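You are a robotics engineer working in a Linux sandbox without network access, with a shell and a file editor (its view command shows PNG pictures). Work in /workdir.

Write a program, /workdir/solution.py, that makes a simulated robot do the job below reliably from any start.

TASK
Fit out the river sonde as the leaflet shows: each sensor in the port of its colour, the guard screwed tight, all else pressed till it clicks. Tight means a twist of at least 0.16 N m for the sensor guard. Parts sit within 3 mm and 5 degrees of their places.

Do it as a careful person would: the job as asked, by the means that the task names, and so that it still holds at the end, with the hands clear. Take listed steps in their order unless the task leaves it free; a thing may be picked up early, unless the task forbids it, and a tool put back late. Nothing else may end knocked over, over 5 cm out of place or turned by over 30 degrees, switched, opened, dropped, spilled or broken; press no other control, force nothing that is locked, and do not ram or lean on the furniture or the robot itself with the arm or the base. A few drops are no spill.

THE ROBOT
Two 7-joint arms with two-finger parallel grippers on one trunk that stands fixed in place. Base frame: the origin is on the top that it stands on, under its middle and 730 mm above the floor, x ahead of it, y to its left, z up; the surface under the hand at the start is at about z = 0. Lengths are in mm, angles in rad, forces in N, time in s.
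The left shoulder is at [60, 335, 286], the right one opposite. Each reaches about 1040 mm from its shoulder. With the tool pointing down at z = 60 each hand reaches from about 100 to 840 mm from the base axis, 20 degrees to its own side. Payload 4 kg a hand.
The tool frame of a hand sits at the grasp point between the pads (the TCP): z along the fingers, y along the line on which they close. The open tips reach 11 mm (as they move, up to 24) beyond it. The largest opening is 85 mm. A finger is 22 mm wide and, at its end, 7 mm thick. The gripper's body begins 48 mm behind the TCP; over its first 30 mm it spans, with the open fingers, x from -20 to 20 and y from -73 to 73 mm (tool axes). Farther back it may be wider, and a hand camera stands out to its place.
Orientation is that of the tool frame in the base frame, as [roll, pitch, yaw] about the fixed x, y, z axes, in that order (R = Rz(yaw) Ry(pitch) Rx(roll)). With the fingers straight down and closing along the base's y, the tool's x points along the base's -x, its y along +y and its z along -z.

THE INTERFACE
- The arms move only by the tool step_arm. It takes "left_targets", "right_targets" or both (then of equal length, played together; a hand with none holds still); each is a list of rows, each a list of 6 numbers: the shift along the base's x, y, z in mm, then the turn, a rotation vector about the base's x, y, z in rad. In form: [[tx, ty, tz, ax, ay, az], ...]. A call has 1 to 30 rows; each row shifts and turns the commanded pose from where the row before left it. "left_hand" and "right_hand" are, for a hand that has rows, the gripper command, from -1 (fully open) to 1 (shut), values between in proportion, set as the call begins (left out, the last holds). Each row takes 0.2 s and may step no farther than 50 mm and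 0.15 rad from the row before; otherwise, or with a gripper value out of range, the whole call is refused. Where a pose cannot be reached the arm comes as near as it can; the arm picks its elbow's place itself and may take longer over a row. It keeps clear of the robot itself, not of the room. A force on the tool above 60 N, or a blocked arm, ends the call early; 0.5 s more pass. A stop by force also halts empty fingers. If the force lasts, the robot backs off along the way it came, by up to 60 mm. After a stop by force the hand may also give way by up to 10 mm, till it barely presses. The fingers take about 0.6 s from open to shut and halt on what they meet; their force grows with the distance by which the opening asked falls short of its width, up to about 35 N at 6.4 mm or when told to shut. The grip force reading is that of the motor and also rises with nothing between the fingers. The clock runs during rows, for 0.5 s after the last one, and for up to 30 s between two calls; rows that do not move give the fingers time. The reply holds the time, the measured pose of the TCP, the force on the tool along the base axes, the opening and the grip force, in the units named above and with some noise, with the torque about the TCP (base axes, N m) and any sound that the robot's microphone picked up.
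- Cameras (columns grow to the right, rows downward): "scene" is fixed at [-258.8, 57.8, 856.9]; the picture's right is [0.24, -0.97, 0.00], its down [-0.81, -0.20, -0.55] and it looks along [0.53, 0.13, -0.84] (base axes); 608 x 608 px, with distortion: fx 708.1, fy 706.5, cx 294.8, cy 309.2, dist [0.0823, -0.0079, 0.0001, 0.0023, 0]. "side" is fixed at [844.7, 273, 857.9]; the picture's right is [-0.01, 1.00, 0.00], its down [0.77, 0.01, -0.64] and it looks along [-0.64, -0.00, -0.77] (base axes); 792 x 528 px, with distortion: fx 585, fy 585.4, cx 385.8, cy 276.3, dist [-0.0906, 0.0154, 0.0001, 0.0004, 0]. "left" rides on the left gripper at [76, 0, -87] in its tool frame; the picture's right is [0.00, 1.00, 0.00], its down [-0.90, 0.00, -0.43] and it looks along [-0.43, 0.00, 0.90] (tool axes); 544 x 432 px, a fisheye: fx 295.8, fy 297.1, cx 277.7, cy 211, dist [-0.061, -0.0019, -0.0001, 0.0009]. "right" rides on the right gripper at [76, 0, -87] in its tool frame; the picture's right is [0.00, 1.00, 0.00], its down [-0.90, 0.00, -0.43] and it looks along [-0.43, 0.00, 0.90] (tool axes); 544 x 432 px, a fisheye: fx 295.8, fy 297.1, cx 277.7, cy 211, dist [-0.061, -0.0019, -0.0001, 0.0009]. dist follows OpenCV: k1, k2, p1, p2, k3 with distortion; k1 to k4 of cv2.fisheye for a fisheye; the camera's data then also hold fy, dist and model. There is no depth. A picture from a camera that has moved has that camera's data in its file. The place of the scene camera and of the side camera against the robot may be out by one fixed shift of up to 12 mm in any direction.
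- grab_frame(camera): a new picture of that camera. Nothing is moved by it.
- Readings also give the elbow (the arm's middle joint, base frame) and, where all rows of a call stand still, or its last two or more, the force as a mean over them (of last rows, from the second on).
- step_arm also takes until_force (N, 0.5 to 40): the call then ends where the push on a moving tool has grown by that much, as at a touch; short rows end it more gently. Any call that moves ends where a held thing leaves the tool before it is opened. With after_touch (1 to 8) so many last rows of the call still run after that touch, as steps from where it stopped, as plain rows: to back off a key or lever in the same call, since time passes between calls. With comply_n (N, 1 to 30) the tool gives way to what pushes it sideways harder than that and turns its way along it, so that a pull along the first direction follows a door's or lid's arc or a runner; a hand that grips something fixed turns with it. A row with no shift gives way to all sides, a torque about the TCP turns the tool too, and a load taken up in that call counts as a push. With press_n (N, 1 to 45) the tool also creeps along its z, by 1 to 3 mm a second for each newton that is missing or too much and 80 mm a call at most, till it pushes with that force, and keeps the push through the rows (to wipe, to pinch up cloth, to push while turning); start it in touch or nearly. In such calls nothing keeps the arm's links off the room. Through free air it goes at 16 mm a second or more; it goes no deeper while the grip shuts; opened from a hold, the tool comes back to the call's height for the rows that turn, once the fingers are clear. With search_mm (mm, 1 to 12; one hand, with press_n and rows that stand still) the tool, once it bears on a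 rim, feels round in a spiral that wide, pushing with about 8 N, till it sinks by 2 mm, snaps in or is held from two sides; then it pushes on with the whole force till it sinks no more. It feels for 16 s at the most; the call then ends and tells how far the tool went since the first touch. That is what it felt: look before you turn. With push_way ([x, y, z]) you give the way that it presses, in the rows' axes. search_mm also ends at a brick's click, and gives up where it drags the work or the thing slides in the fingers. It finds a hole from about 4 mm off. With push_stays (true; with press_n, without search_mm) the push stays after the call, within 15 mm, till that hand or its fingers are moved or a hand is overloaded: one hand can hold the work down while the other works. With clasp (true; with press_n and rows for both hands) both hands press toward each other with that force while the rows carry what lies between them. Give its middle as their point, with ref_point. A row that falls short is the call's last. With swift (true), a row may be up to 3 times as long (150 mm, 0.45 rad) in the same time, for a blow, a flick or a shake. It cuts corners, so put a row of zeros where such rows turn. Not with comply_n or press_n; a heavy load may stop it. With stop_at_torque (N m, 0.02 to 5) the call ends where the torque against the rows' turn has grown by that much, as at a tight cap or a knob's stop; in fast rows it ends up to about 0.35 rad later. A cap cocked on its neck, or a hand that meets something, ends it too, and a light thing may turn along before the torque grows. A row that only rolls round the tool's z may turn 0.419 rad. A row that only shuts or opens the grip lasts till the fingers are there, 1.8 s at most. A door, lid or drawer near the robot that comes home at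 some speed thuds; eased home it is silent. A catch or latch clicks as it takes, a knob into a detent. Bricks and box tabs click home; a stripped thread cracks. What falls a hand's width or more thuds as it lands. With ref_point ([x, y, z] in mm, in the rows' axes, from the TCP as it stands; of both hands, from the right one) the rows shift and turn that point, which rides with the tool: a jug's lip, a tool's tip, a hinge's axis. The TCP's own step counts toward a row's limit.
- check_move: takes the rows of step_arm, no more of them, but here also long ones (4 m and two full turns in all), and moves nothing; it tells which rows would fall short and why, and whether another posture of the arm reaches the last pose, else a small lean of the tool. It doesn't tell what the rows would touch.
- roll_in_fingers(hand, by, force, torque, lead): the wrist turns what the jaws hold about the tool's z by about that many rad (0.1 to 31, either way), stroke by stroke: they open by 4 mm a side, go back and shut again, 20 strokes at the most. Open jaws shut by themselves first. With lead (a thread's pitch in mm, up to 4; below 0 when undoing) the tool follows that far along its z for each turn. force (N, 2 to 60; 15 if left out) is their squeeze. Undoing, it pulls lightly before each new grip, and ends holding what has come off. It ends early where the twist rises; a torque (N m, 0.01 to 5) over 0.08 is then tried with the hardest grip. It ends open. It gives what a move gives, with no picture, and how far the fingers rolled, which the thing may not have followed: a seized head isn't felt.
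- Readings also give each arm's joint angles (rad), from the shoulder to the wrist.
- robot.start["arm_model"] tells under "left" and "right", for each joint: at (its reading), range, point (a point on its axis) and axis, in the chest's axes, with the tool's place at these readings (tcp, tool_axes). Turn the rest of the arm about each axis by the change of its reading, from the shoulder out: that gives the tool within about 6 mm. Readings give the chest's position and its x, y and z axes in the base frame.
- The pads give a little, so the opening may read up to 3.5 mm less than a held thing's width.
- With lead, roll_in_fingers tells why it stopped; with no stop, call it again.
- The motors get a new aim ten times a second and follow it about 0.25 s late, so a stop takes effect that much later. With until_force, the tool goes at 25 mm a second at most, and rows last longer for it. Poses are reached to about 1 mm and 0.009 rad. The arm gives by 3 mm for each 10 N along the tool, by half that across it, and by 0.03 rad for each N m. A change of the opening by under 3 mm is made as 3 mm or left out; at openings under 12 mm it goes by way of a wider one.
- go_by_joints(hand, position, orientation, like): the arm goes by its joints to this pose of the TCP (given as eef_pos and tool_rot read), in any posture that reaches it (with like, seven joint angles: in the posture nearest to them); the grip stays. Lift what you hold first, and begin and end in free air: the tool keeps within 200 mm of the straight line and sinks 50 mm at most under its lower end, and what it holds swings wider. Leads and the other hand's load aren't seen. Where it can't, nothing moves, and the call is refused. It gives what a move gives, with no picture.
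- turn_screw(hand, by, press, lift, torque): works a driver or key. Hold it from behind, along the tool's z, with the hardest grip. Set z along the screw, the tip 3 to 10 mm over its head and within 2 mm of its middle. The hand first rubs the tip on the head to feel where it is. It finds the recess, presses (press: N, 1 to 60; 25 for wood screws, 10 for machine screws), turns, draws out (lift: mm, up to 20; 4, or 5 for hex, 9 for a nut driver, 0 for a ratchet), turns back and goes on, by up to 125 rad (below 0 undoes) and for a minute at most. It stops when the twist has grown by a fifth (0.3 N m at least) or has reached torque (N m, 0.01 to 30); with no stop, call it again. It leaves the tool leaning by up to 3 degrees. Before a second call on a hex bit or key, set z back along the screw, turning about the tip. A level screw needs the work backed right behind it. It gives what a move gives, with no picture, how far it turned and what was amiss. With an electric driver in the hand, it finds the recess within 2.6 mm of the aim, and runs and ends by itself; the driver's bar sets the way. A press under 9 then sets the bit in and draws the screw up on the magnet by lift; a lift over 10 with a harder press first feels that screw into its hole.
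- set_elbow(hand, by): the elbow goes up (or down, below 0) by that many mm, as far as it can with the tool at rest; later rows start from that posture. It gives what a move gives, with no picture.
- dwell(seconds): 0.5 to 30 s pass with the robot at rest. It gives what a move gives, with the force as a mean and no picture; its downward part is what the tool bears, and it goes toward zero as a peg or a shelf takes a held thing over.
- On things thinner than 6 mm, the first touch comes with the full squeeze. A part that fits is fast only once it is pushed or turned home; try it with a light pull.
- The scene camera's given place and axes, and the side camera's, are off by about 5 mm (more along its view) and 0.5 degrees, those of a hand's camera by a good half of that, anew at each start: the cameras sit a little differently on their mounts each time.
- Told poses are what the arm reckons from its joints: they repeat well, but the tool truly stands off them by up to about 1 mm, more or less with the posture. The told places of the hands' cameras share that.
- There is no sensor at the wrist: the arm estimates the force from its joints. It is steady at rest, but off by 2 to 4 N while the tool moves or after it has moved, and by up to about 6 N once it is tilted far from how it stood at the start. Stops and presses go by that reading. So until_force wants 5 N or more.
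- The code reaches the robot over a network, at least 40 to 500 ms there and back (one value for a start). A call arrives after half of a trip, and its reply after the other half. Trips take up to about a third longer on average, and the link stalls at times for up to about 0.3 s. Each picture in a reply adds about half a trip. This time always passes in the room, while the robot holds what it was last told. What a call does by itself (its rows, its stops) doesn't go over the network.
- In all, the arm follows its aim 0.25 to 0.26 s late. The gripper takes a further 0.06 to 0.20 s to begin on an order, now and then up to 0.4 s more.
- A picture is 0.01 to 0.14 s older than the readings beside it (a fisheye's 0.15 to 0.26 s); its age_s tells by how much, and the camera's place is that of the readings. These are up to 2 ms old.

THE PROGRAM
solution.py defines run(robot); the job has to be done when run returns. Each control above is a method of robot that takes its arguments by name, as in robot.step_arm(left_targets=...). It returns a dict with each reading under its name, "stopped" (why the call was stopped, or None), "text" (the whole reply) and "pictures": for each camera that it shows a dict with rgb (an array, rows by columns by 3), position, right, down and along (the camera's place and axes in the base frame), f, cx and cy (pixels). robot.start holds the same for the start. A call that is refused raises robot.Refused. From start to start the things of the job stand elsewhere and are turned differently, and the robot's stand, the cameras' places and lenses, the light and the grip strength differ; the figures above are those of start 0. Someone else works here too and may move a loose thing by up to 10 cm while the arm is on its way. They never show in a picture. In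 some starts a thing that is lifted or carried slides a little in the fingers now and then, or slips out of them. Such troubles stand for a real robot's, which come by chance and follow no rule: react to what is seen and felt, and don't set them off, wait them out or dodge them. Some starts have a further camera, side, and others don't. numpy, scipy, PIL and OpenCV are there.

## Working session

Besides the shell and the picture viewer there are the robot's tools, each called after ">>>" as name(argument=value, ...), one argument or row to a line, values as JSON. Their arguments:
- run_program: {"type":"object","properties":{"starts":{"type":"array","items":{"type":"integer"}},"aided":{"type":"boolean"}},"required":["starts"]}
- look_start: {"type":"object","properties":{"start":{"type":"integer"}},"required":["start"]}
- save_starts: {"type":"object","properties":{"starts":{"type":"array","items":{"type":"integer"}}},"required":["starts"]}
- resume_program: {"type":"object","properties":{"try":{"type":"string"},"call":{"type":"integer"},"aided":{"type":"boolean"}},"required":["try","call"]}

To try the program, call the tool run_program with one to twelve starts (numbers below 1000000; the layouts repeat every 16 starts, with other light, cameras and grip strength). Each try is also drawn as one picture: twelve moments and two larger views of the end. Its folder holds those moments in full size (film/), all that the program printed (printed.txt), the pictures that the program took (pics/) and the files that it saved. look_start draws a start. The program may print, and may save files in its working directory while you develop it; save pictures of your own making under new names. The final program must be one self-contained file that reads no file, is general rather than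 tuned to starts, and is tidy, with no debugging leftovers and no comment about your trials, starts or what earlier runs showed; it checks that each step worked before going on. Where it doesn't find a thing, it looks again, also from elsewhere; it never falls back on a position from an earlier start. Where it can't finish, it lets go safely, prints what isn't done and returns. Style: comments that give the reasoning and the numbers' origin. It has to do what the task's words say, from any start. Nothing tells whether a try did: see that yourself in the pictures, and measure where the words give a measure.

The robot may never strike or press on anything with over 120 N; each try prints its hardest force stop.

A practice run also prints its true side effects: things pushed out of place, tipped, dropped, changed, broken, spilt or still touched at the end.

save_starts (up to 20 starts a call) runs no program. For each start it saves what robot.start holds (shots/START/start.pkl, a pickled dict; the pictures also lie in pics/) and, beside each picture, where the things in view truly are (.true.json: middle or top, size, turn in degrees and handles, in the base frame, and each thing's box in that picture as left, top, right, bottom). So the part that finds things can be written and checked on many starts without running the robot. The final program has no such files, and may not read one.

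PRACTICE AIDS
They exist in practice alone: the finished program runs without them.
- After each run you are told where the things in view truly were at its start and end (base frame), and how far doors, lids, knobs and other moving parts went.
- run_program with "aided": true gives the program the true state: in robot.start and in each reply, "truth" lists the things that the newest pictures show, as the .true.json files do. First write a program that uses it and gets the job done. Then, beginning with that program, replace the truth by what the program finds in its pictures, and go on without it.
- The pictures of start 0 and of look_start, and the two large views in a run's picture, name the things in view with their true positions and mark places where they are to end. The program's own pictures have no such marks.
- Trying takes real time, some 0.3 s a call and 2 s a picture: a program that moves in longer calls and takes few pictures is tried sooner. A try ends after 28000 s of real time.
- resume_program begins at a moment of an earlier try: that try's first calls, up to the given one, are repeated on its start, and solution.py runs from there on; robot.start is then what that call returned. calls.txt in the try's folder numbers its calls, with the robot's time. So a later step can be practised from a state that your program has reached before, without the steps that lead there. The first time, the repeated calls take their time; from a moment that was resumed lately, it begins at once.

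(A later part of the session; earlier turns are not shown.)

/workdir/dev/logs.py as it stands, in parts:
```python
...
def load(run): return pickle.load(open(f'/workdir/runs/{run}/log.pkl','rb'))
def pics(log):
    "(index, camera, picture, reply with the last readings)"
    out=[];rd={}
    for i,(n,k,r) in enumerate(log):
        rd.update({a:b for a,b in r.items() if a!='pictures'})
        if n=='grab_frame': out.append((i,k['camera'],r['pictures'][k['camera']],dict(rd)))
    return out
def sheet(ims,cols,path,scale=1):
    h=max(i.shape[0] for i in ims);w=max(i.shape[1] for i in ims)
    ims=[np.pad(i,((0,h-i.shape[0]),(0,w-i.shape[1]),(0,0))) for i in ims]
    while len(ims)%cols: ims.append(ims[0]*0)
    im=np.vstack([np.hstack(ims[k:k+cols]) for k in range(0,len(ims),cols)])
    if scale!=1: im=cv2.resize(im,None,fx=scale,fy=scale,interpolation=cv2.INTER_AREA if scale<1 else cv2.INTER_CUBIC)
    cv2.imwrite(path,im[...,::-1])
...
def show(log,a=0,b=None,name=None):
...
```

>>> run_program(
  starts=[76,77,78,79,80,81,82,83,84,85,86,87],
)

```text
start 76: the program ran to its end; ended at 593 s after 267 calls; force stops 0; side effects: none; picture: runs/037_start76/film.png
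truly, at the start (base frame, mm): pH sensor middle [184.0, 210.0, 47.0], turned -65.0 degrees; conductivity sensor middle [150.0, 282.0, 47.0], turned -65.0 degrees; optical sensor middle [202.0, 173.0, 47.0], turned -65.0 degrees; turbidity sensor middle [167.0, 246.0, 47.0], turned -65.0 degrees; sensor wiper middle [226.0, 141.0, 58.0], turned -65.0 degrees; sensor guard middle [259.0, -184.0, 29.0], turned 59.0 degrees; steel sinker middle [134.0, -228.0, 13.0], turned 66.0 degrees; sonde leaflet middle [484.0, -107.0, 133.0], turned -98.0 degrees; seal packet middle [540.0, 440.0, 20.0], turned -86.0 degrees
truly, at the end (base frame, mm): pH sensor middle [209.0, -9.0, 113.0], turned -27.0 degrees; conductivity sensor middle [209.0, -31.0, 113.0], turned -167.0 degrees; optical sensor middle [231.0, -31.0, 113.0], turned -151.0 degrees; turbidity sensor middle [231.0, -9.0, 113.0], turned -104.0 degrees; sensor wiper middle [227.0, -20.0, 124.0], turned -90.0 degrees; sensor guard middle [220.0, -20.0, 129.0], turned 45.0 degrees; steel sinker middle [220.0, -20.0, 195.0], turned 67.0 degrees; sonde leaflet middle [484.0, -107.0, 133.0], turned -98.0 degrees; sensor holder middle [185.0, 210.0, 19.0], turned -65.0 degrees
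The sonde is fitted out.

start 77: the program ran to its end; ended at 590 s after 251 calls; force stops 0; side effects: none; picture: runs/037_start77/film.png
truly, at the start (base frame, mm): pH sensor middle [221.0, 171.0, 47.0], turned -110.0 degrees; conductivity sensor middle [248.0, 246.0, 47.0], turned -110.0 degrees; optical sensor middle [208.0, 133.0, 47.0], turned -110.0 degrees; turbidity sensor middle [235.0, 209.0, 47.0], turned -110.0 degrees; sensor wiper middle [202.0, 93.0, 58.0], turned -110.0 degrees; sensor guard middle [419.0, 59.0, 29.0], turned 76.0 degrees; steel sinker middle [436.0, -135.0, 13.0], turned -36.0 degrees; sonde leaflet middle [604.0, 139.0, 133.0], turned -91.0 degrees; seal packet middle [640.0, 540.0, 20.0], turned -86.0 degrees; sensor holder middle [221.0, 171.0, 19.0], turned -110.0 degrees
truly, at the end (base frame, mm): pH sensor middle [309.0, 91.0, 113.0], turned 149.0 degrees; conductivity sensor middle [309.0, 69.0, 113.0], turned -77.0 degrees; optical sensor middle [331.0, 69.0, 113.0], turned -137.0 degrees; turbidity sensor middle [331.0, 91.0, 113.0], turned -92.0 degrees; sensor wiper middle [327.0, 80.0, 124.0], turned -91.0 degrees; sensor guard middle [320.0, 80.0, 129.0], turned -61.0 degrees; steel sinker middle [320.0, 80.0, 195.0], turned -6.0 degrees; sensor holder middle [221.0, 171.0, 19.0], turned -110.0 degrees; sonde leaflet middle [604.0, 139.0, 133.0], turned -91.0 degrees
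The sonde is fitted out.

start 78: the program ran to its end; ended at 614 s after 283 calls; force stops 0; side effects: none; picture: runs/037_start78/film.png
truly, at the start (base frame, mm): pH sensor middle [152.0, 170.0, 47.0], turned -75.0 degrees; conductivity sensor middle [131.0, 247.0, 47.0], turned -75.0 degrees; optical sensor middle [162.0, 131.0, 47.0], turned -75.0 degrees; turbidity sensor middle [142.0, 208.0, 47.0], turned -75.0 degrees; sensor wiper middle [180.0, 95.0, 58.0], turned -75.0 degrees; sensor guard middle [171.0, -177.0, 29.0], turned 131.0 degrees; steel sinker middle [311.0, -166.0, 13.0], turned 154.0 degrees; sonde leaflet middle [485.0, -78.0, 133.0], turned -85.0 degrees; seal packet middle [540.0, 440.0, 20.0], turned -86.0 degrees
truly, at the end (base frame, mm): pH sensor middle [209.0, -9.0, 113.0], turned -29.0 degrees; conductivity sensor middle [209.0, -31.0, 113.0], turned -166.0 degrees; optical sensor middle [231.0, -31.0, 113.0], turned -119.0 degrees; turbidity sensor middle [231.0, -9.0, 113.0], turned -104.0 degrees; sensor wiper middle [227.0, -20.0, 124.0], turned -89.0 degrees; sensor guard middle [220.0, -20.0, 129.0], turned 60.0 degrees; steel sinker middle [220.0, -20.0, 195.0], turned 169.0 degrees; sonde leaflet middle [485.0, -78.0, 133.0], turned -85.0 degrees; sensor holder middle [152.0, 170.0, 19.0], turned -75.0 degrees
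The sonde is fitted out.

start 79: the program ran to its end; ended at 1139 s after 526 calls; force stops 0; side effects: none; picture: runs/037_start79/film.png
truly, at the start (base frame, mm): pH sensor middle [337.0, 231.0, 47.0], turned -85.0 degrees; conductivity sensor middle [330.0, 311.0, 47.0], turned -85.0 degrees; optical sensor middle [341.0, 191.0, 47.0], turned -85.0 degrees; turbidity sensor middle [334.0, 271.0, 47.0], turned -85.0 degrees; sensor wiper middle [353.0, 152.0, 58.0], turned -85.0 degrees; sensor guard middle [133.0, 59.0, 29.0], turned 10.0 degrees; steel sinker middle [178.0, -205.0, 13.0], turned 77.0 degrees; sonde leaflet middle [525.0, 37.0, 133.0], turned -95.0 degrees; sensor holder middle [337.0, 231.0, 19.0], turned -85.0 degrees; seal packet middle [590.0, 490.0, 20.0], turned -86.0 degrees
truly, at the end (base frame, mm): pH sensor middle [259.0, 41.0, 113.0], turned 74.0 degrees; conductivity sensor middle [259.0, 19.0, 113.0], turned 103.0 degrees; optical sensor middle [281.0, 19.0, 113.0], turned -42.0 degrees; turbidity sensor middle [281.0, 41.0, 113.0], turned -91.0 degrees; sensor wiper middle [277.0, 30.0, 124.0], turned -91.0 degrees; sensor guard middle [270.0, 30.0, 129.0], turned -60.0 degrees; steel sinker middle [270.0, 30.0, 195.0], turned 138.0 degrees; sonde leaflet middle [525.0, 37.0, 133.0], turned -95.0 degrees; sensor holder middle [337.0, 231.0, 19.0], turned -85.0 degrees
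Trouble: the part slipped out of the right hand
Trouble: the part slipped out of the left hand
Trouble: the blue sensor is not where it was
Trouble: the blue sensor is not where it was
Trouble: the blue sensor is not where it was
Trouble: the blue sensor is not where it was
Trouble: the blue sensor is not where it was
The sonde is fitted out.

start 80: the program ran to its end; ended at 586 s after 267 calls; force stops 0; side effects: none; picture: runs/037_start80/film.png
truly, at the start (base frame, mm): pH sensor middle [385.0, 262.0, 47.0], turned -141.0 degrees; conductivity sensor middle [447.0, 312.0, 47.0], turned -141.0 degrees; optical sensor middle [354.0, 236.0, 47.0], turned -141.0 degrees; turbidity sensor middle [416.0, 287.0, 47.0], turned -141.0 degrees; sensor wiper middle [328.0, 205.0, 58.0], turned -141.0 degrees; sensor guard middle [242.0, -20.0, 29.0], turned 90.0 degrees; steel sinker middle [37.0, 138.0, 13.0], turned -8.0 degrees; sonde leaflet middle [530.0, -27.0, 133.0], turned -127.0 degrees; sensor holder middle [385.0, 262.0, 19.0], turned -141.0 degrees
truly, at the end (base frame, mm): pH sensor middle [283.0, 129.0, 113.0], turned 104.0 degrees; conductivity sensor middle [267.0, 113.0, 113.0], turned 74.0 degrees; optical sensor middle [283.0, 98.0, 113.0], turned -136.0 degrees; turbidity sensor middle [298.0, 113.0, 113.0], turned -136.0 degrees; sensor wiper middle [288.0, 108.0, 124.0], turned -135.0 degrees; sensor guard middle [283.0, 113.0, 129.0], turned 44.0 degrees; steel sinker middle [283.0, 113.0, 195.0], turned -68.0 degrees; sensor holder middle [385.0, 262.0, 19.0], turned -141.0 degrees; sonde leaflet middle [530.0, -27.0, 133.0], turned -127.0 degrees
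The sonde is fitted out.

start 81: the program ran to its end; ended at 585 s after 274 calls; force stops 0; side effects: none; picture: runs/037_start81/film.png
truly, at the start (base frame, mm): pH sensor middle [310.0, 187.0, 47.0], turned -68.0 degrees; conductivity sensor middle [280.0, 262.0, 47.0], turned -68.0 degrees; optical sensor middle [325.0, 150.0, 47.0], turned -68.0 degrees; turbidity sensor middle [295.0, 224.0, 47.0], turned -68.0 degrees; sensor wiper middle [347.0, 117.0, 58.0], turned -68.0 degrees; sensor guard middle [157.0, -95.0, 29.0], turned 34.0 degrees; steel sinker middle [374.0, -169.0, 13.0], turned 127.0 degrees; sonde leaflet middle [572.0, 60.0, 133.0], turned -91.0 degrees; sensor holder middle [310.0, 187.0, 19.0], turned -68.0 degrees; seal packet middle [590.0, 490.0, 20.0], turned -86.0 degrees
truly, at the end (base frame, mm): pH sensor middle [259.0, 41.0, 113.0], turned -15.0 degrees; conductivity sensor middle [259.0, 19.0, 113.0], turned 135.0 degrees; optical sensor middle [281.0, 19.0, 113.0], turned -120.0 degrees; turbidity sensor middle [281.0, 41.0, 113.0], turned -90.0 degrees; sensor wiper middle [277.0, 30.0, 124.0], turned -90.0 degrees; sensor guard middle [270.0, 30.0, 129.0], turned 60.0 degrees; steel sinker middle [270.0, 30.0, 195.0], turned 157.0 degrees; sensor holder middle [310.0, 188.0, 19.0], turned -68.0 degrees; sonde leaflet middle [572.0, 60.0, 133.0], turned -91.0 degrees
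The sonde is fitted out.

start 82: the program ran to its end; ended at 584 s after 282 calls; force stops 0; side effects: none; picture: runs/037_start82/film.png
truly, at the start (base frame, mm): pH sensor middle [234.0, 239.0, 47.0], turned -69.0 degrees; conductivity sensor middle [205.0, 314.0, 47.0], turned -69.0 degrees; optical sensor middle [248.0, 202.0, 47.0], turned -69.0 degrees; turbidity sensor middle [219.0, 276.0, 47.0], turned -69.0 degrees; sensor wiper middle [270.0, 168.0, 58.0], turned -69.0 degrees; sensor guard middle [85.0, -130.0, 29.0], turned 178.0 degrees; steel sinker middle [283.0, -187.0, 13.0], turned 151.0 degrees; sonde leaflet middle [485.0, -50.0, 133.0], turned -87.0 degrees; seal packet middle [540.0, 490.0, 20.0], turned -86.0 degrees; sensor holder middle [234.0, 239.0, 19.0], turned -69.0 degrees
truly, at the end (base frame, mm): pH sensor middle [209.0, 41.0, 113.0], turned -16.0 degrees; conductivity sensor middle [209.0, 19.0, 113.0], turned 134.0 degrees; optical sensor middle [231.0, 19.0, 113.0], turned -106.0 degrees; turbidity sensor middle [231.0, 41.0, 113.0], turned -76.0 degrees; sensor wiper middle [227.0, 30.0, 124.0], turned -91.0 degrees; sensor guard middle [220.0, 30.0, 129.0], turned 44.0 degrees; steel sinker middle [220.0, 30.0, 195.0], turned 151.0 degrees; sonde leaflet middle [485.0, -50.0, 133.0], turned -87.0 degrees; sensor holder middle [234.0, 239.0, 19.0], turned -69.0 degrees
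The sonde is fitted out.

start 83: the program ran to its end; ended at 641 s after 268 calls; force stops 0; side effects: none; picture: runs/037_start83/film.png
truly, at the start (base frame, mm): pH sensor middle [312.0, 111.0, 47.0], turned -64.0 degrees; conductivity sensor middle [277.0, 183.0, 47.0], turned -64.0 degrees; optical sensor middle [330.0, 75.0, 47.0], turned -64.0 degrees; turbidity sensor middle [295.0, 147.0, 47.0], turned -64.0 degrees; sensor wiper middle [354.0, 42.0, 58.0], turned -64.0 degrees; sensor guard middle [294.0, -291.0, 29.0], turned -119.0 degrees; steel sinker middle [68.0, -160.0, 13.0], turned 168.0 degrees; sonde leaflet middle [498.0, -172.0, 133.0], turned -87.0 degrees; sensor holder middle [312.0, 111.0, 19.0], turned -64.0 degrees; seal packet middle [540.0, 340.0, 20.0], turned -86.0 degrees
truly, at the end (base frame, mm): pH sensor middle [209.0, -109.0, 113.0], turned -24.0 degrees; conductivity sensor middle [209.0, -131.0, 113.0], turned 164.0 degrees; optical sensor middle [231.0, -131.0, 113.0], turned -135.0 degrees; turbidity sensor middle [231.0, -109.0, 113.0], turned -90.0 degrees; sensor wiper middle [227.0, -120.0, 124.0], turned -89.0 degrees; sensor guard middle [220.0, -120.0, 129.0], turned 60.0 degrees; steel sinker middle [220.0, -120.0, 195.0], turned 168.0 degrees; sonde leaflet middle [498.0, -172.0, 133.0], turned -87.0 degrees; sensor holder middle [312.0, 111.0, 19.0], turned -64.0 degrees
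The sonde is fitted out.

start 84: the program ran to its end; ended at 684 s after 301 calls; force stops 0; side effects: none; picture: runs/037_start84/film.png
truly, at the start (base frame, mm): pH sensor middle [239.0, 145.0, 47.0], turned -117.0 degrees; conductivity sensor middle [276.0, 217.0, 47.0], turned -117.0 degrees; optical sensor middle [221.0, 110.0, 47.0], turned -117.0 degrees; turbidity sensor middle [258.0, 181.0, 47.0], turned -117.0 degrees; sensor wiper middle [210.0, 71.0, 58.0], turned -117.0 degrees; sensor guard middle [220.0, -146.0, 29.0], turned 52.0 degrees; steel sinker middle [419.0, -123.0, 13.0], turned -40.0 degrees; sonde leaflet middle [583.0, 12.0, 133.0], turned -93.0 degrees; sensor holder middle [239.0, 145.0, 19.0], turned -117.0 degrees
truly, at the end (base frame, mm): pH sensor middle [309.0, 91.0, 113.0], turned -46.0 degrees; conductivity sensor middle [309.0, 69.0, 113.0], turned 89.0 degrees; optical sensor middle [331.0, 69.0, 113.0], turned -106.0 degrees; turbidity sensor middle [331.0, 91.0, 113.0], turned -92.0 degrees; sensor wiper middle [327.0, 80.0, 124.0], turned -92.0 degrees; sensor guard middle [320.0, 80.0, 129.0], turned 52.0 degrees; steel sinker middle [320.0, 80.0, 195.0], turned -40.0 degrees; sensor holder middle [240.0, 146.0, 19.0], turned -117.0 degrees; sonde leaflet middle [583.0, 12.0, 133.0], turned -93.0 degrees
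Trouble: the guard is not where it was
The sonde is fitted out.

start 85: the program ran to its end; ended at 609 s after 259 calls; force stops 0; side effects: none; picture: runs/037_start85/film.png
truly, at the start (base frame, mm): pH sensor middle [196.0, 330.0, 47.0], turned -98.0 degrees; conductivity sensor middle [207.0, 409.0, 47.0], turned -98.0 degrees; optical sensor middle [190.0, 290.0, 47.0], turned -98.0 degrees; turbidity sensor middle [201.0, 370.0, 47.0], turned -98.0 degrees; sensor wiper middle [192.0, 250.0, 58.0], turned -98.0 degrees; sensor guard middle [184.0, -26.0, 29.0], turned -178.0 degrees; steel sinker middle [198.0, -129.0, 13.0], turned -156.0 degrees; sonde leaflet middle [438.0, 183.0, 133.0], turned -79.0 degrees; seal packet middle [540.0, 540.0, 20.0], turned -86.0 degrees; sensor holder middle [196.0, 330.0, 19.0], turned -98.0 degrees
truly, at the end (base frame, mm): pH sensor middle [209.0, 91.0, 113.0], turned 27.0 degrees; conductivity sensor middle [209.0, 69.0, 113.0], turned -151.0 degrees; optical sensor middle [231.0, 69.0, 113.0], turned -166.0 degrees; turbidity sensor middle [231.0, 91.0, 113.0], turned 57.0 degrees; sensor wiper middle [227.0, 80.0, 124.0], turned -92.0 degrees; sensor guard middle [220.0, 80.0, 129.0], turned -60.0 degrees; steel sinker middle [220.0, 80.0, 195.0], turned -96.0 degrees; sonde leaflet middle [438.0, 183.0, 133.0], turned -79.0 degrees; sensor holder middle [195.0, 330.0, 19.0], turned -98.0 degrees
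The sonde is fitted out.

start 86: the program ran to its end; ended at 659 s after 305 calls; force stops 0; side effects: none; picture: runs/037_start86/film.png
truly, at the start (base frame, mm): pH sensor middle [489.0, 184.0, 47.0], turned -157.0 degrees; conductivity sensor middle [563.0, 215.0, 47.0], turned -157.0 degrees; optical sensor middle [452.0, 168.0, 47.0], turned -157.0 degrees; turbidity sensor middle [526.0, 199.0, 47.0], turned -157.0 degrees; sensor wiper middle [419.0, 145.0, 58.0], turned -157.0 degrees; sensor guard middle [262.0, -18.0, 29.0], turned -148.0 degrees; steel sinker middle [130.0, 156.0, 13.0], turned -123.0 degrees; sonde leaflet middle [436.0, -134.0, 133.0], turned -138.0 degrees; sensor holder middle [489.0, 184.0, 19.0], turned -157.0 degrees
truly, at the end (base frame, mm): pH sensor middle [283.0, 129.0, 113.0], turned 105.0 degrees; conductivity sensor middle [267.0, 113.0, 113.0], turned -151.0 degrees; optical sensor middle [283.0, 98.0, 113.0], turned 134.0 degrees; turbidity sensor middle [298.0, 113.0, 113.0], turned -136.0 degrees; sensor wiper middle [288.0, 108.0, 124.0], turned -135.0 degrees; sensor guard middle [283.0, 113.0, 129.0], turned 60.0 degrees; steel sinker middle [283.0, 113.0, 195.0], turned 176.0 degrees; sonde leaflet middle [436.0, -134.0, 133.0], turned -138.0 degrees; sensor holder middle [489.0, 183.0, 19.0], turned -157.0 degrees
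The sonde is fitted out.

start 87: the program ran to its end; ended at 595 s after 274 calls; force stops 0; side effects: none; picture: runs/037_start87/film.png
truly, at the start (base frame, mm): pH sensor middle [400.0, 317.0, 47.0], turned -70.0 degrees; conductivity sensor middle [373.0, 392.0, 47.0], turned -70.0 degrees; optical sensor middle [414.0, 280.0, 47.0], turned -70.0 degrees; turbidity sensor middle [386.0, 355.0, 47.0], turned -70.0 degrees; sensor wiper middle [436.0, 245.0, 58.0], turned -70.0 degrees; sensor guard middle [445.0, 27.0, 29.0], turned 85.0 degrees; steel sinker middle [379.0, -150.0, 13.0], turned 121.0 degrees; sensor holder middle [400.0, 317.0, 19.0], turned -70.0 degrees; sonde leaflet middle [615.0, 41.0, 133.0], turned -88.0 degrees; seal packet middle [640.0, 540.0, 20.0], turned -86.0 degrees
truly, at the end (base frame, mm): pH sensor middle [309.0, 91.0, 113.0], turned -31.0 degrees; conductivity sensor middle [309.0, 69.0, 113.0], turned 134.0 degrees; optical sensor middle [331.0, 69.0, 113.0], turned -136.0 degrees; turbidity sensor middle [331.0, 91.0, 113.0], turned -91.0 degrees; sensor wiper middle [327.0, 80.0, 124.0], turned -89.0 degrees; sensor guard middle [320.0, 80.0, 129.0], turned 61.0 degrees; steel sinker middle [320.0, 80.0, 195.0], turned -179.0 degrees; sonde leaflet middle [615.0, 41.0, 133.0], turned -88.0 degrees; sensor holder middle [400.0, 317.0, 19.0], turned -70.0 degrees
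The sonde is fitted out.
```

```bash
cd /workdir; cmp solution.py dev/versions/035.py && echo same; cat runs/037_start79/notes.txt | sed -n 4,75p; grep -h "push\|press" runs/037_*/notes.txt | awk '{print $2,$3,$5}' | sort | uniq -c
```

```text
same
48 sight yellow 1 0.9 [341.  191.8   7. ]
51 close yellow right 0.98 True 0.3 12.0
60 Trouble: the part slipped out of the right hand
74 stock holder 0.89 [338. 230.   0.]
74 stock guard 0.57 [78. 48. 29.]
74 stock sinker 0.35 [346. 140.   0.]
74 far yellow 0.81 [350. 173.  45.]
90 near yellow 1.0 [349.5 172.3  43. ] [0.63 0.78 0.  ]
95 sight yellow 1 0.6 [324.5 141.2  43. ]
98 close yellow left 0.44 False 1.9 12.0
107 Trouble: the part slipped out of the left hand
122 stock holder 0.87 [338. 230.   0.]
122 stock guard 0.54 [78. 44. 29.]
122 stock sinker 0.39 [174.  54.  -0.]
122 far yellow 0.86 [345. 177.  42.]
136 near yellow 0.97 [344.4 177.1  43. ] [0.65 0.76 0.  ]
140 sight yellow 1 0.92 [318.3 146.5  43. ]
143 close yellow left 0.8 False 2.73 12.0
151 spots [[210.0, 210.0], [162.0, 210.0], [498.0, 354.0], [450.0, 354.0]] [0.78 0.6  0.29 0.24 0.05 0.  ] [1.9 2.8 4.3 4.6 5.2 5.5]
163 sight yellow 1 1.0 [431.4 320.    6. ]
166 close yellow left 0.98 True 0.0 12.0
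177 sight yellow 1 0.85 [350.   88.8 209.5]
180 close yellow right 0.87 True 0.0 12.0
196 hold yellow 0.84 [0.3 0.1 0.3] [ 0.  -0.2  0. ]
202 touch yellow 1.1 [0. 0.] False
203 push yellow -0.2 True
209 sight red 1 0.93 [334.1 271.5   7. ]
212 close red right 0.85 True 0.0 12.0
225 hold red 0.86 [-0.2  0.1  0.2] [ 0.   0.2 -0. ]
233 touch red 1.1 [0. 0.] False
234 push red 0.1 True
240 sight blue 1 0.49 [340.7 237.1   7. ]
240 Trouble: the blue sensor is not where it was
252 stock holder 0.82 [338. 230.   0.]
252 stock guard 0.53 [96. 52. 29.]
252 stock sinker 0.35 [334. 276.   0.]
259 sight blue 1 0.25 [340.2 235.3   7. ]
259 Trouble: the blue sensor is not where it was
272 stock holder 0.44 [338. 230.   0.]
272 stock guard 0.54 [94. 50. 29.]
272 stock sinker 0.41 [ 176. -204.   -0.]
278 sight blue 1 0.28 [340.5 235.3   7. ]
278 Trouble: the blue sensor is not where it was
290 stock holder 0.84 [338. 230.   0.]
290 stock guard 0.54 [96. 50. 29.]
290 stock sinker 0.38 [ 176. -202.   -0.]
297 sight blue 1 0.56 [341.4 237.7   7. ]
297 Trouble: the blue sensor is not where it was
310 stock holder 0.47 [338. 230.   0.]
310 stock guard 0.54 [96. 50. 29.]
310 stock sinker 0.44 [ 178. -204.   -0.]
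317 sight blue 1 0.49 [341.1 237.6   7. ]
317 Trouble: the blue sensor is not where it was
330 stock holder 0.81 [338. 230.   0.]
330 stock guard 0.54 [96. 50. 29.]
330 stock sinker 0.45 [ 176. -204.   -0.]
334 sight blue 1 0.85 [342.5 235.9   7. ]
337 close blue left 0.84 True 0.4 12.0
351 hold blue 0.6 [-0.  -0.2 -1.7] [-0.   0.1  0. ]
359 touch blue 8.6 [0. 0.] False
362 hold blue 0.77 [-9.1 -0.2 -2. ] [-0.   7.1  0. ]
369 touch blue -0.5 [0. 0.] False
370 push blue -1.8 True
376 sight green 1 0.9 [330.5 311.5   7. ]
379 close green left 0.8 True 0.47 12.0
389 hold green 0.5 [ 0.7 -0.2  0.4] [-0.  -0.5 -0. ]
396 touch green 1.9 [0. 0.] False
397 push green 0.7 True
404 sight wiper 1 0.97 [346.4 152.2   7. ]
407 close wiper left 0.95 True 0.0 14.0
417 hold wiper 0.86 [ 0.  -0.  -0.1] [-0.  -0.1  1.3]
425 touch wiper 10.0 [0. 0.] False
      6 press sinker True
     12 push blue True
     12 push green True
     12 push red True
      6 push sinker False
      6 push sinker True
     12 push wiper True
     12 push yellow True
```

```bash
cd /workdir/dev; export OMP_NUM_THREADS=1; sed -n 75,100p ../runs/037_start79/notes.txt; python3 -c "
from logs import *
L=load('037_start79'); show(L,44,62); show(L,92,108); show(L,138,150)
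P=pics(L)
ims=[cv2.resize(np.clip((p[2]['rgb']/255.)**.7*255,0,255).astype(np.uint8)[60:400,110:450],None,fx=1.2,fy=1.2,interpolation=cv2.INTER_CUBIC) for p in P if p[0] in (48,95,140,209,240,259,297,334,337,351,362,404)]
sheet(ims,4,'o.png')
"
```

```text
425 touch wiper 10.0 [0. 0.] False
428 hold wiper 0.93 [ 1.7 -0.  -0.6] [-0.  -1.   1.1]
433 touch wiper 9.6 [0. 0.] False
436 hold wiper 0.93 [ 1.6 -0.  -0.7] [-0.  -0.9  1. ]
440 touch wiper 9.5 [1.6 0. ] False
443 hold wiper 0.93 [ 2.  -0.  -0.4] [ 0.  -1.3  1.1]
446 touch wiper 1.3 [-1.6  0. ] False
447 push wiper -0.3 True
456 sight guard 1 0.77 [72.2 49.2 29. ]
459 close guard right 0.79 True 0.24 58.0
471 hold guard 0.98 [-4.9  0.1  1.6] [ 0.   0.5 -0. ]
476 touch guard 1.7 [0. 0.] False
485 roll None
486 roll the twist at the wrist rose to the torque asked for
488 tight stopped in row 6 (right hand): the torque grew by the amount asked; the commanded pose is now the measured one [-0.07, -0.15, 0.03]
492 guard 0.48 [269.9  30.3  68. ]
499 sight sinker 1 0.94 [ 178.4 -204.4    0. ]
502 close sinker left 0.98 True 0.0 58.0
516 hold sinker 0.95 [-0.1 -0.3  0.5] [ 0.  -0.3  0. ]
522 touch sinker 2.8 [0. 0.] False
523 push sinker 1.6 True
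526 The sonde is fitted out.
44 look right
46 r (13, [71.5, 163.7, -9.1]) {'right_hand': -1.0} -> (103.5, [341.0, 193.1, 167.4], 'F', [-1.8, -0.7, 0.7], 'w', 85.3)   
47 r (1, [0.0, 0.0, 0.0])  -> (104.3, [341.2, 192.9, 167.4], 'F', [-1.8, -0.9, 0.7], 'w', 85.3)   
48 look right
49 r (2, [-1.1, 1.4, -42.0]) {'right_hand': 0.25} -> (106.1, [340.6, 195.1, 125.4], 'F', [-1.1, -0.6, 1.1], 'w', 32.1)   
50 r (1, [0.0, 0.0, 0.0])  -> (106.8, [340.6, 195.1, 125.6], 'F', [-1.0, -0.6, 1.3], 'w', 32.1)   
51 look right
52 r (2, [0.3, 0.0, 0.0])  -> (108.0, [340.6, 195.2, 125.4], 'F', [-1.9, -0.5, 0.6], 'w', 32.1)   
53 r (8, [0.3, -0.1, -37.8]) {'until_force': 8.0} -> (110.2, [340.6, 194.7, 87.6], 'F', [-2.2, -1.6, 1.0], 'w', 32.1)   
54 r (2, [0.3, 0.4, -0.0])  -> (111.2, [340.6, 194.8, 88.1], 'F', [-2.5, -0.3, 0.9], 'w', 32.1)   
55 r (2, [0.2, 0.2, -0.3])  -> (112.1, [341.2, 195.6, 88.2], 'F', [-2.5, -0.5, 0.6], 'w', 32.1)   
56 r (2, [-0.1, -0.2, -0.3])  -> (113.1, [341.0, 194.7, 87.3], 'F', [-1.9, -0.1, 0.5], 'w', 32.1)   
57 r (3, [0.0, 0.0, 0.0]) {'right_hand': 1.0} -> (114.5, [340.9, 194.7, 87.4], 'F', [-2.0, 0.0, 0.9], 'w', 12.0)   
58 r (8, [0.0, 0.0, 120.0])  -> (116.7, [341.4, 194.9, 207.6], 'F', [0.8, -0.3, -0.1], 'w', 12.0)   
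60 r (19, [-59.0, -173.9, 53.2])  -> (119.8, [294.4, 62.4, 252.8], 'F', [-0.7, -1.1, -0.6], 'w', 0.0) thud stopped in row 14 (right hand): the held thing left the tool; the comm 
61 r (5, [0.0, 0.0, 62.2])  -> (121.5, [294.4, 62.2, 315.4], 'F', [-2.7, -1.0, 0.0], 'w', 0.0)   
92 l (30, [5.2, 2.5, -23.3]) {'left_hand': -1.0} -> (202.2, [357.9, 194.3, 142.1], 'F', [-0.5, 0.3, 1.7], 'w', 85.3)   
93 l (9, [17.0, -0.2, -0.6]) {'left_hand': -1.0} -> (204.6, [374.6, 194.1, 141.6], 'F', [0.8, 1.0, 2.1], 'w', 85.3)   
94 l (1, [0.0, 0.0, 0.0])  -> (205.4, [374.6, 194.1, 141.7], 'F', [0.8, 1.0, 2.1], 'w', 85.3)   
95 look left
96 l (2, [0.4, -0.2, -42.0]) {'left_hand': 0.44} -> (207.4, [375.0, 194.3, 99.9], 'F', [-0.5, 0.6, 1.3], 'w', 24.4)   
97 l (1, [0.0, 0.0, 0.0])  -> (208.2, [375.0, 194.3, 100.0], 'F', [-0.5, 0.6, 1.3], 'w', 24.4)   
98 look left
99 l (2, [0.9, 2.1, 0.0])  -> (209.3, [376.1, 195.9, 99.7], 'F', [0.8, 1.2, 1.5], 'w', 24.4)   
100 l (2, [-0.1, 0.3, 0.2])  -> (210.3, [375.9, 197.2, 99.7], 'F', [-0.1, 1.0, 0.1], 'w', 24.4)   
101 l (2, [-0.0, -0.3, 0.1])  -> (211.2, [375.2, 196.4, 99.9], 'F', [1.0, 0.2, 0.4], 'w', 24.4)   
102 l (8, [0.7, 0.0, -38.1]) {'until_force': 8.0} -> (213.4, [376.5, 197.0, 61.4], 'F', [0.8, 1.0, 0.5], 'w', 24.4)   
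103 l (2, [-0.6, -0.6, 0.4])  -> (214.4, [376.1, 196.1, 61.5], 'F', [2.0, 0.7, 1.1], 'w', 24.4)   
104 l (2, [-0.1, 0.2, 0.2])  -> (215.4, [376.2, 196.0, 62.6], 'F', [0.4, 0.0, 0.8], 'w', 24.4)   
105 l (2, [-0.1, 0.2, -0.3])  -> (216.3, [376.2, 196.3, 61.5], 'F', [0.9, -0.5, 1.2], 'w', 24.4)   
106 l (3, [0.0, 0.0, 0.0]) {'left_hand': 1.0} -> (217.9, [376.0, 196.3, 62.1], 'F', [1.9, -0.3, 0.8], 'w', 12.0)   
107 l (8, [0.0, 0.0, 120.0])  -> (219.2, [376.1, 196.0, 126.3], 'F', [-0.4, 0.6, 0.8], 'w', 0.0)  stopped in row 5 (left hand): the held thing left the tool; the comman 
138 l (13, [39.4, 20.9, -20.8]) {'left_hand': -1.0} -> (296.6, [375.3, 205.0, 142.6], 'F', [0.0, -0.2, 0.3], 'w', 84.8)   
139 l (1, [0.0, 0.0, 0.0])  -> (297.4, [375.3, 205.0, 142.6], 'F', [0.0, -0.2, 0.4], 'w', 84.8)   
140 look left
141 l (2, [-0.0, -0.3, -42.0]) {'left_hand': 0.44} -> (299.8, [374.8, 205.2, 101.3], 'F', [0.3, 0.9, 0.3], 'w', 23.7)   
142 l (1, [0.0, 0.0, 0.0])  -> (300.5, [374.9, 205.1, 101.4], 'F', [0.3, 0.9, 0.3], 'w', 23.7)   
143 look left
144 l (2, [1.0, -0.2, 0.0])  -> (301.7, [376.4, 204.6, 101.3], 'F', [-0.8, 1.0, 0.4], 'w', 23.7)   
145 l (2, [-0.3, 0.2, 0.1])  -> (302.7, [376.2, 204.8, 101.3], 'F', [-0.8, 1.0, 0.4], 'w', 23.7)   
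146 l (8, [-0.3, 0.1, -38.0]) {'until_force': 8.0} -> (304.9, [376.1, 205.3, 62.9], 'F', [0.1, 1.0, 1.2], 'w', 23.7)   
147 l (2, [-0.2, -0.4, 0.4])  -> (305.8, [375.2, 204.6, 64.2], 'F', [-0.2, 1.0, 1.0], 'w', 23.7)   
148 l (2, [0.4, 0.2, -0.5])  -> (306.8, [376.3, 205.3, 63.3], 'F', [-0.3, 1.2, 0.9], 'w', 23.7)   
149 l (2, [-0.1, -0.2, 0.0])  -> (307.8, [376.2, 205.3, 63.2], 'F', [-0.3, 1.2, 0.9], 'w', 23.7)   
```

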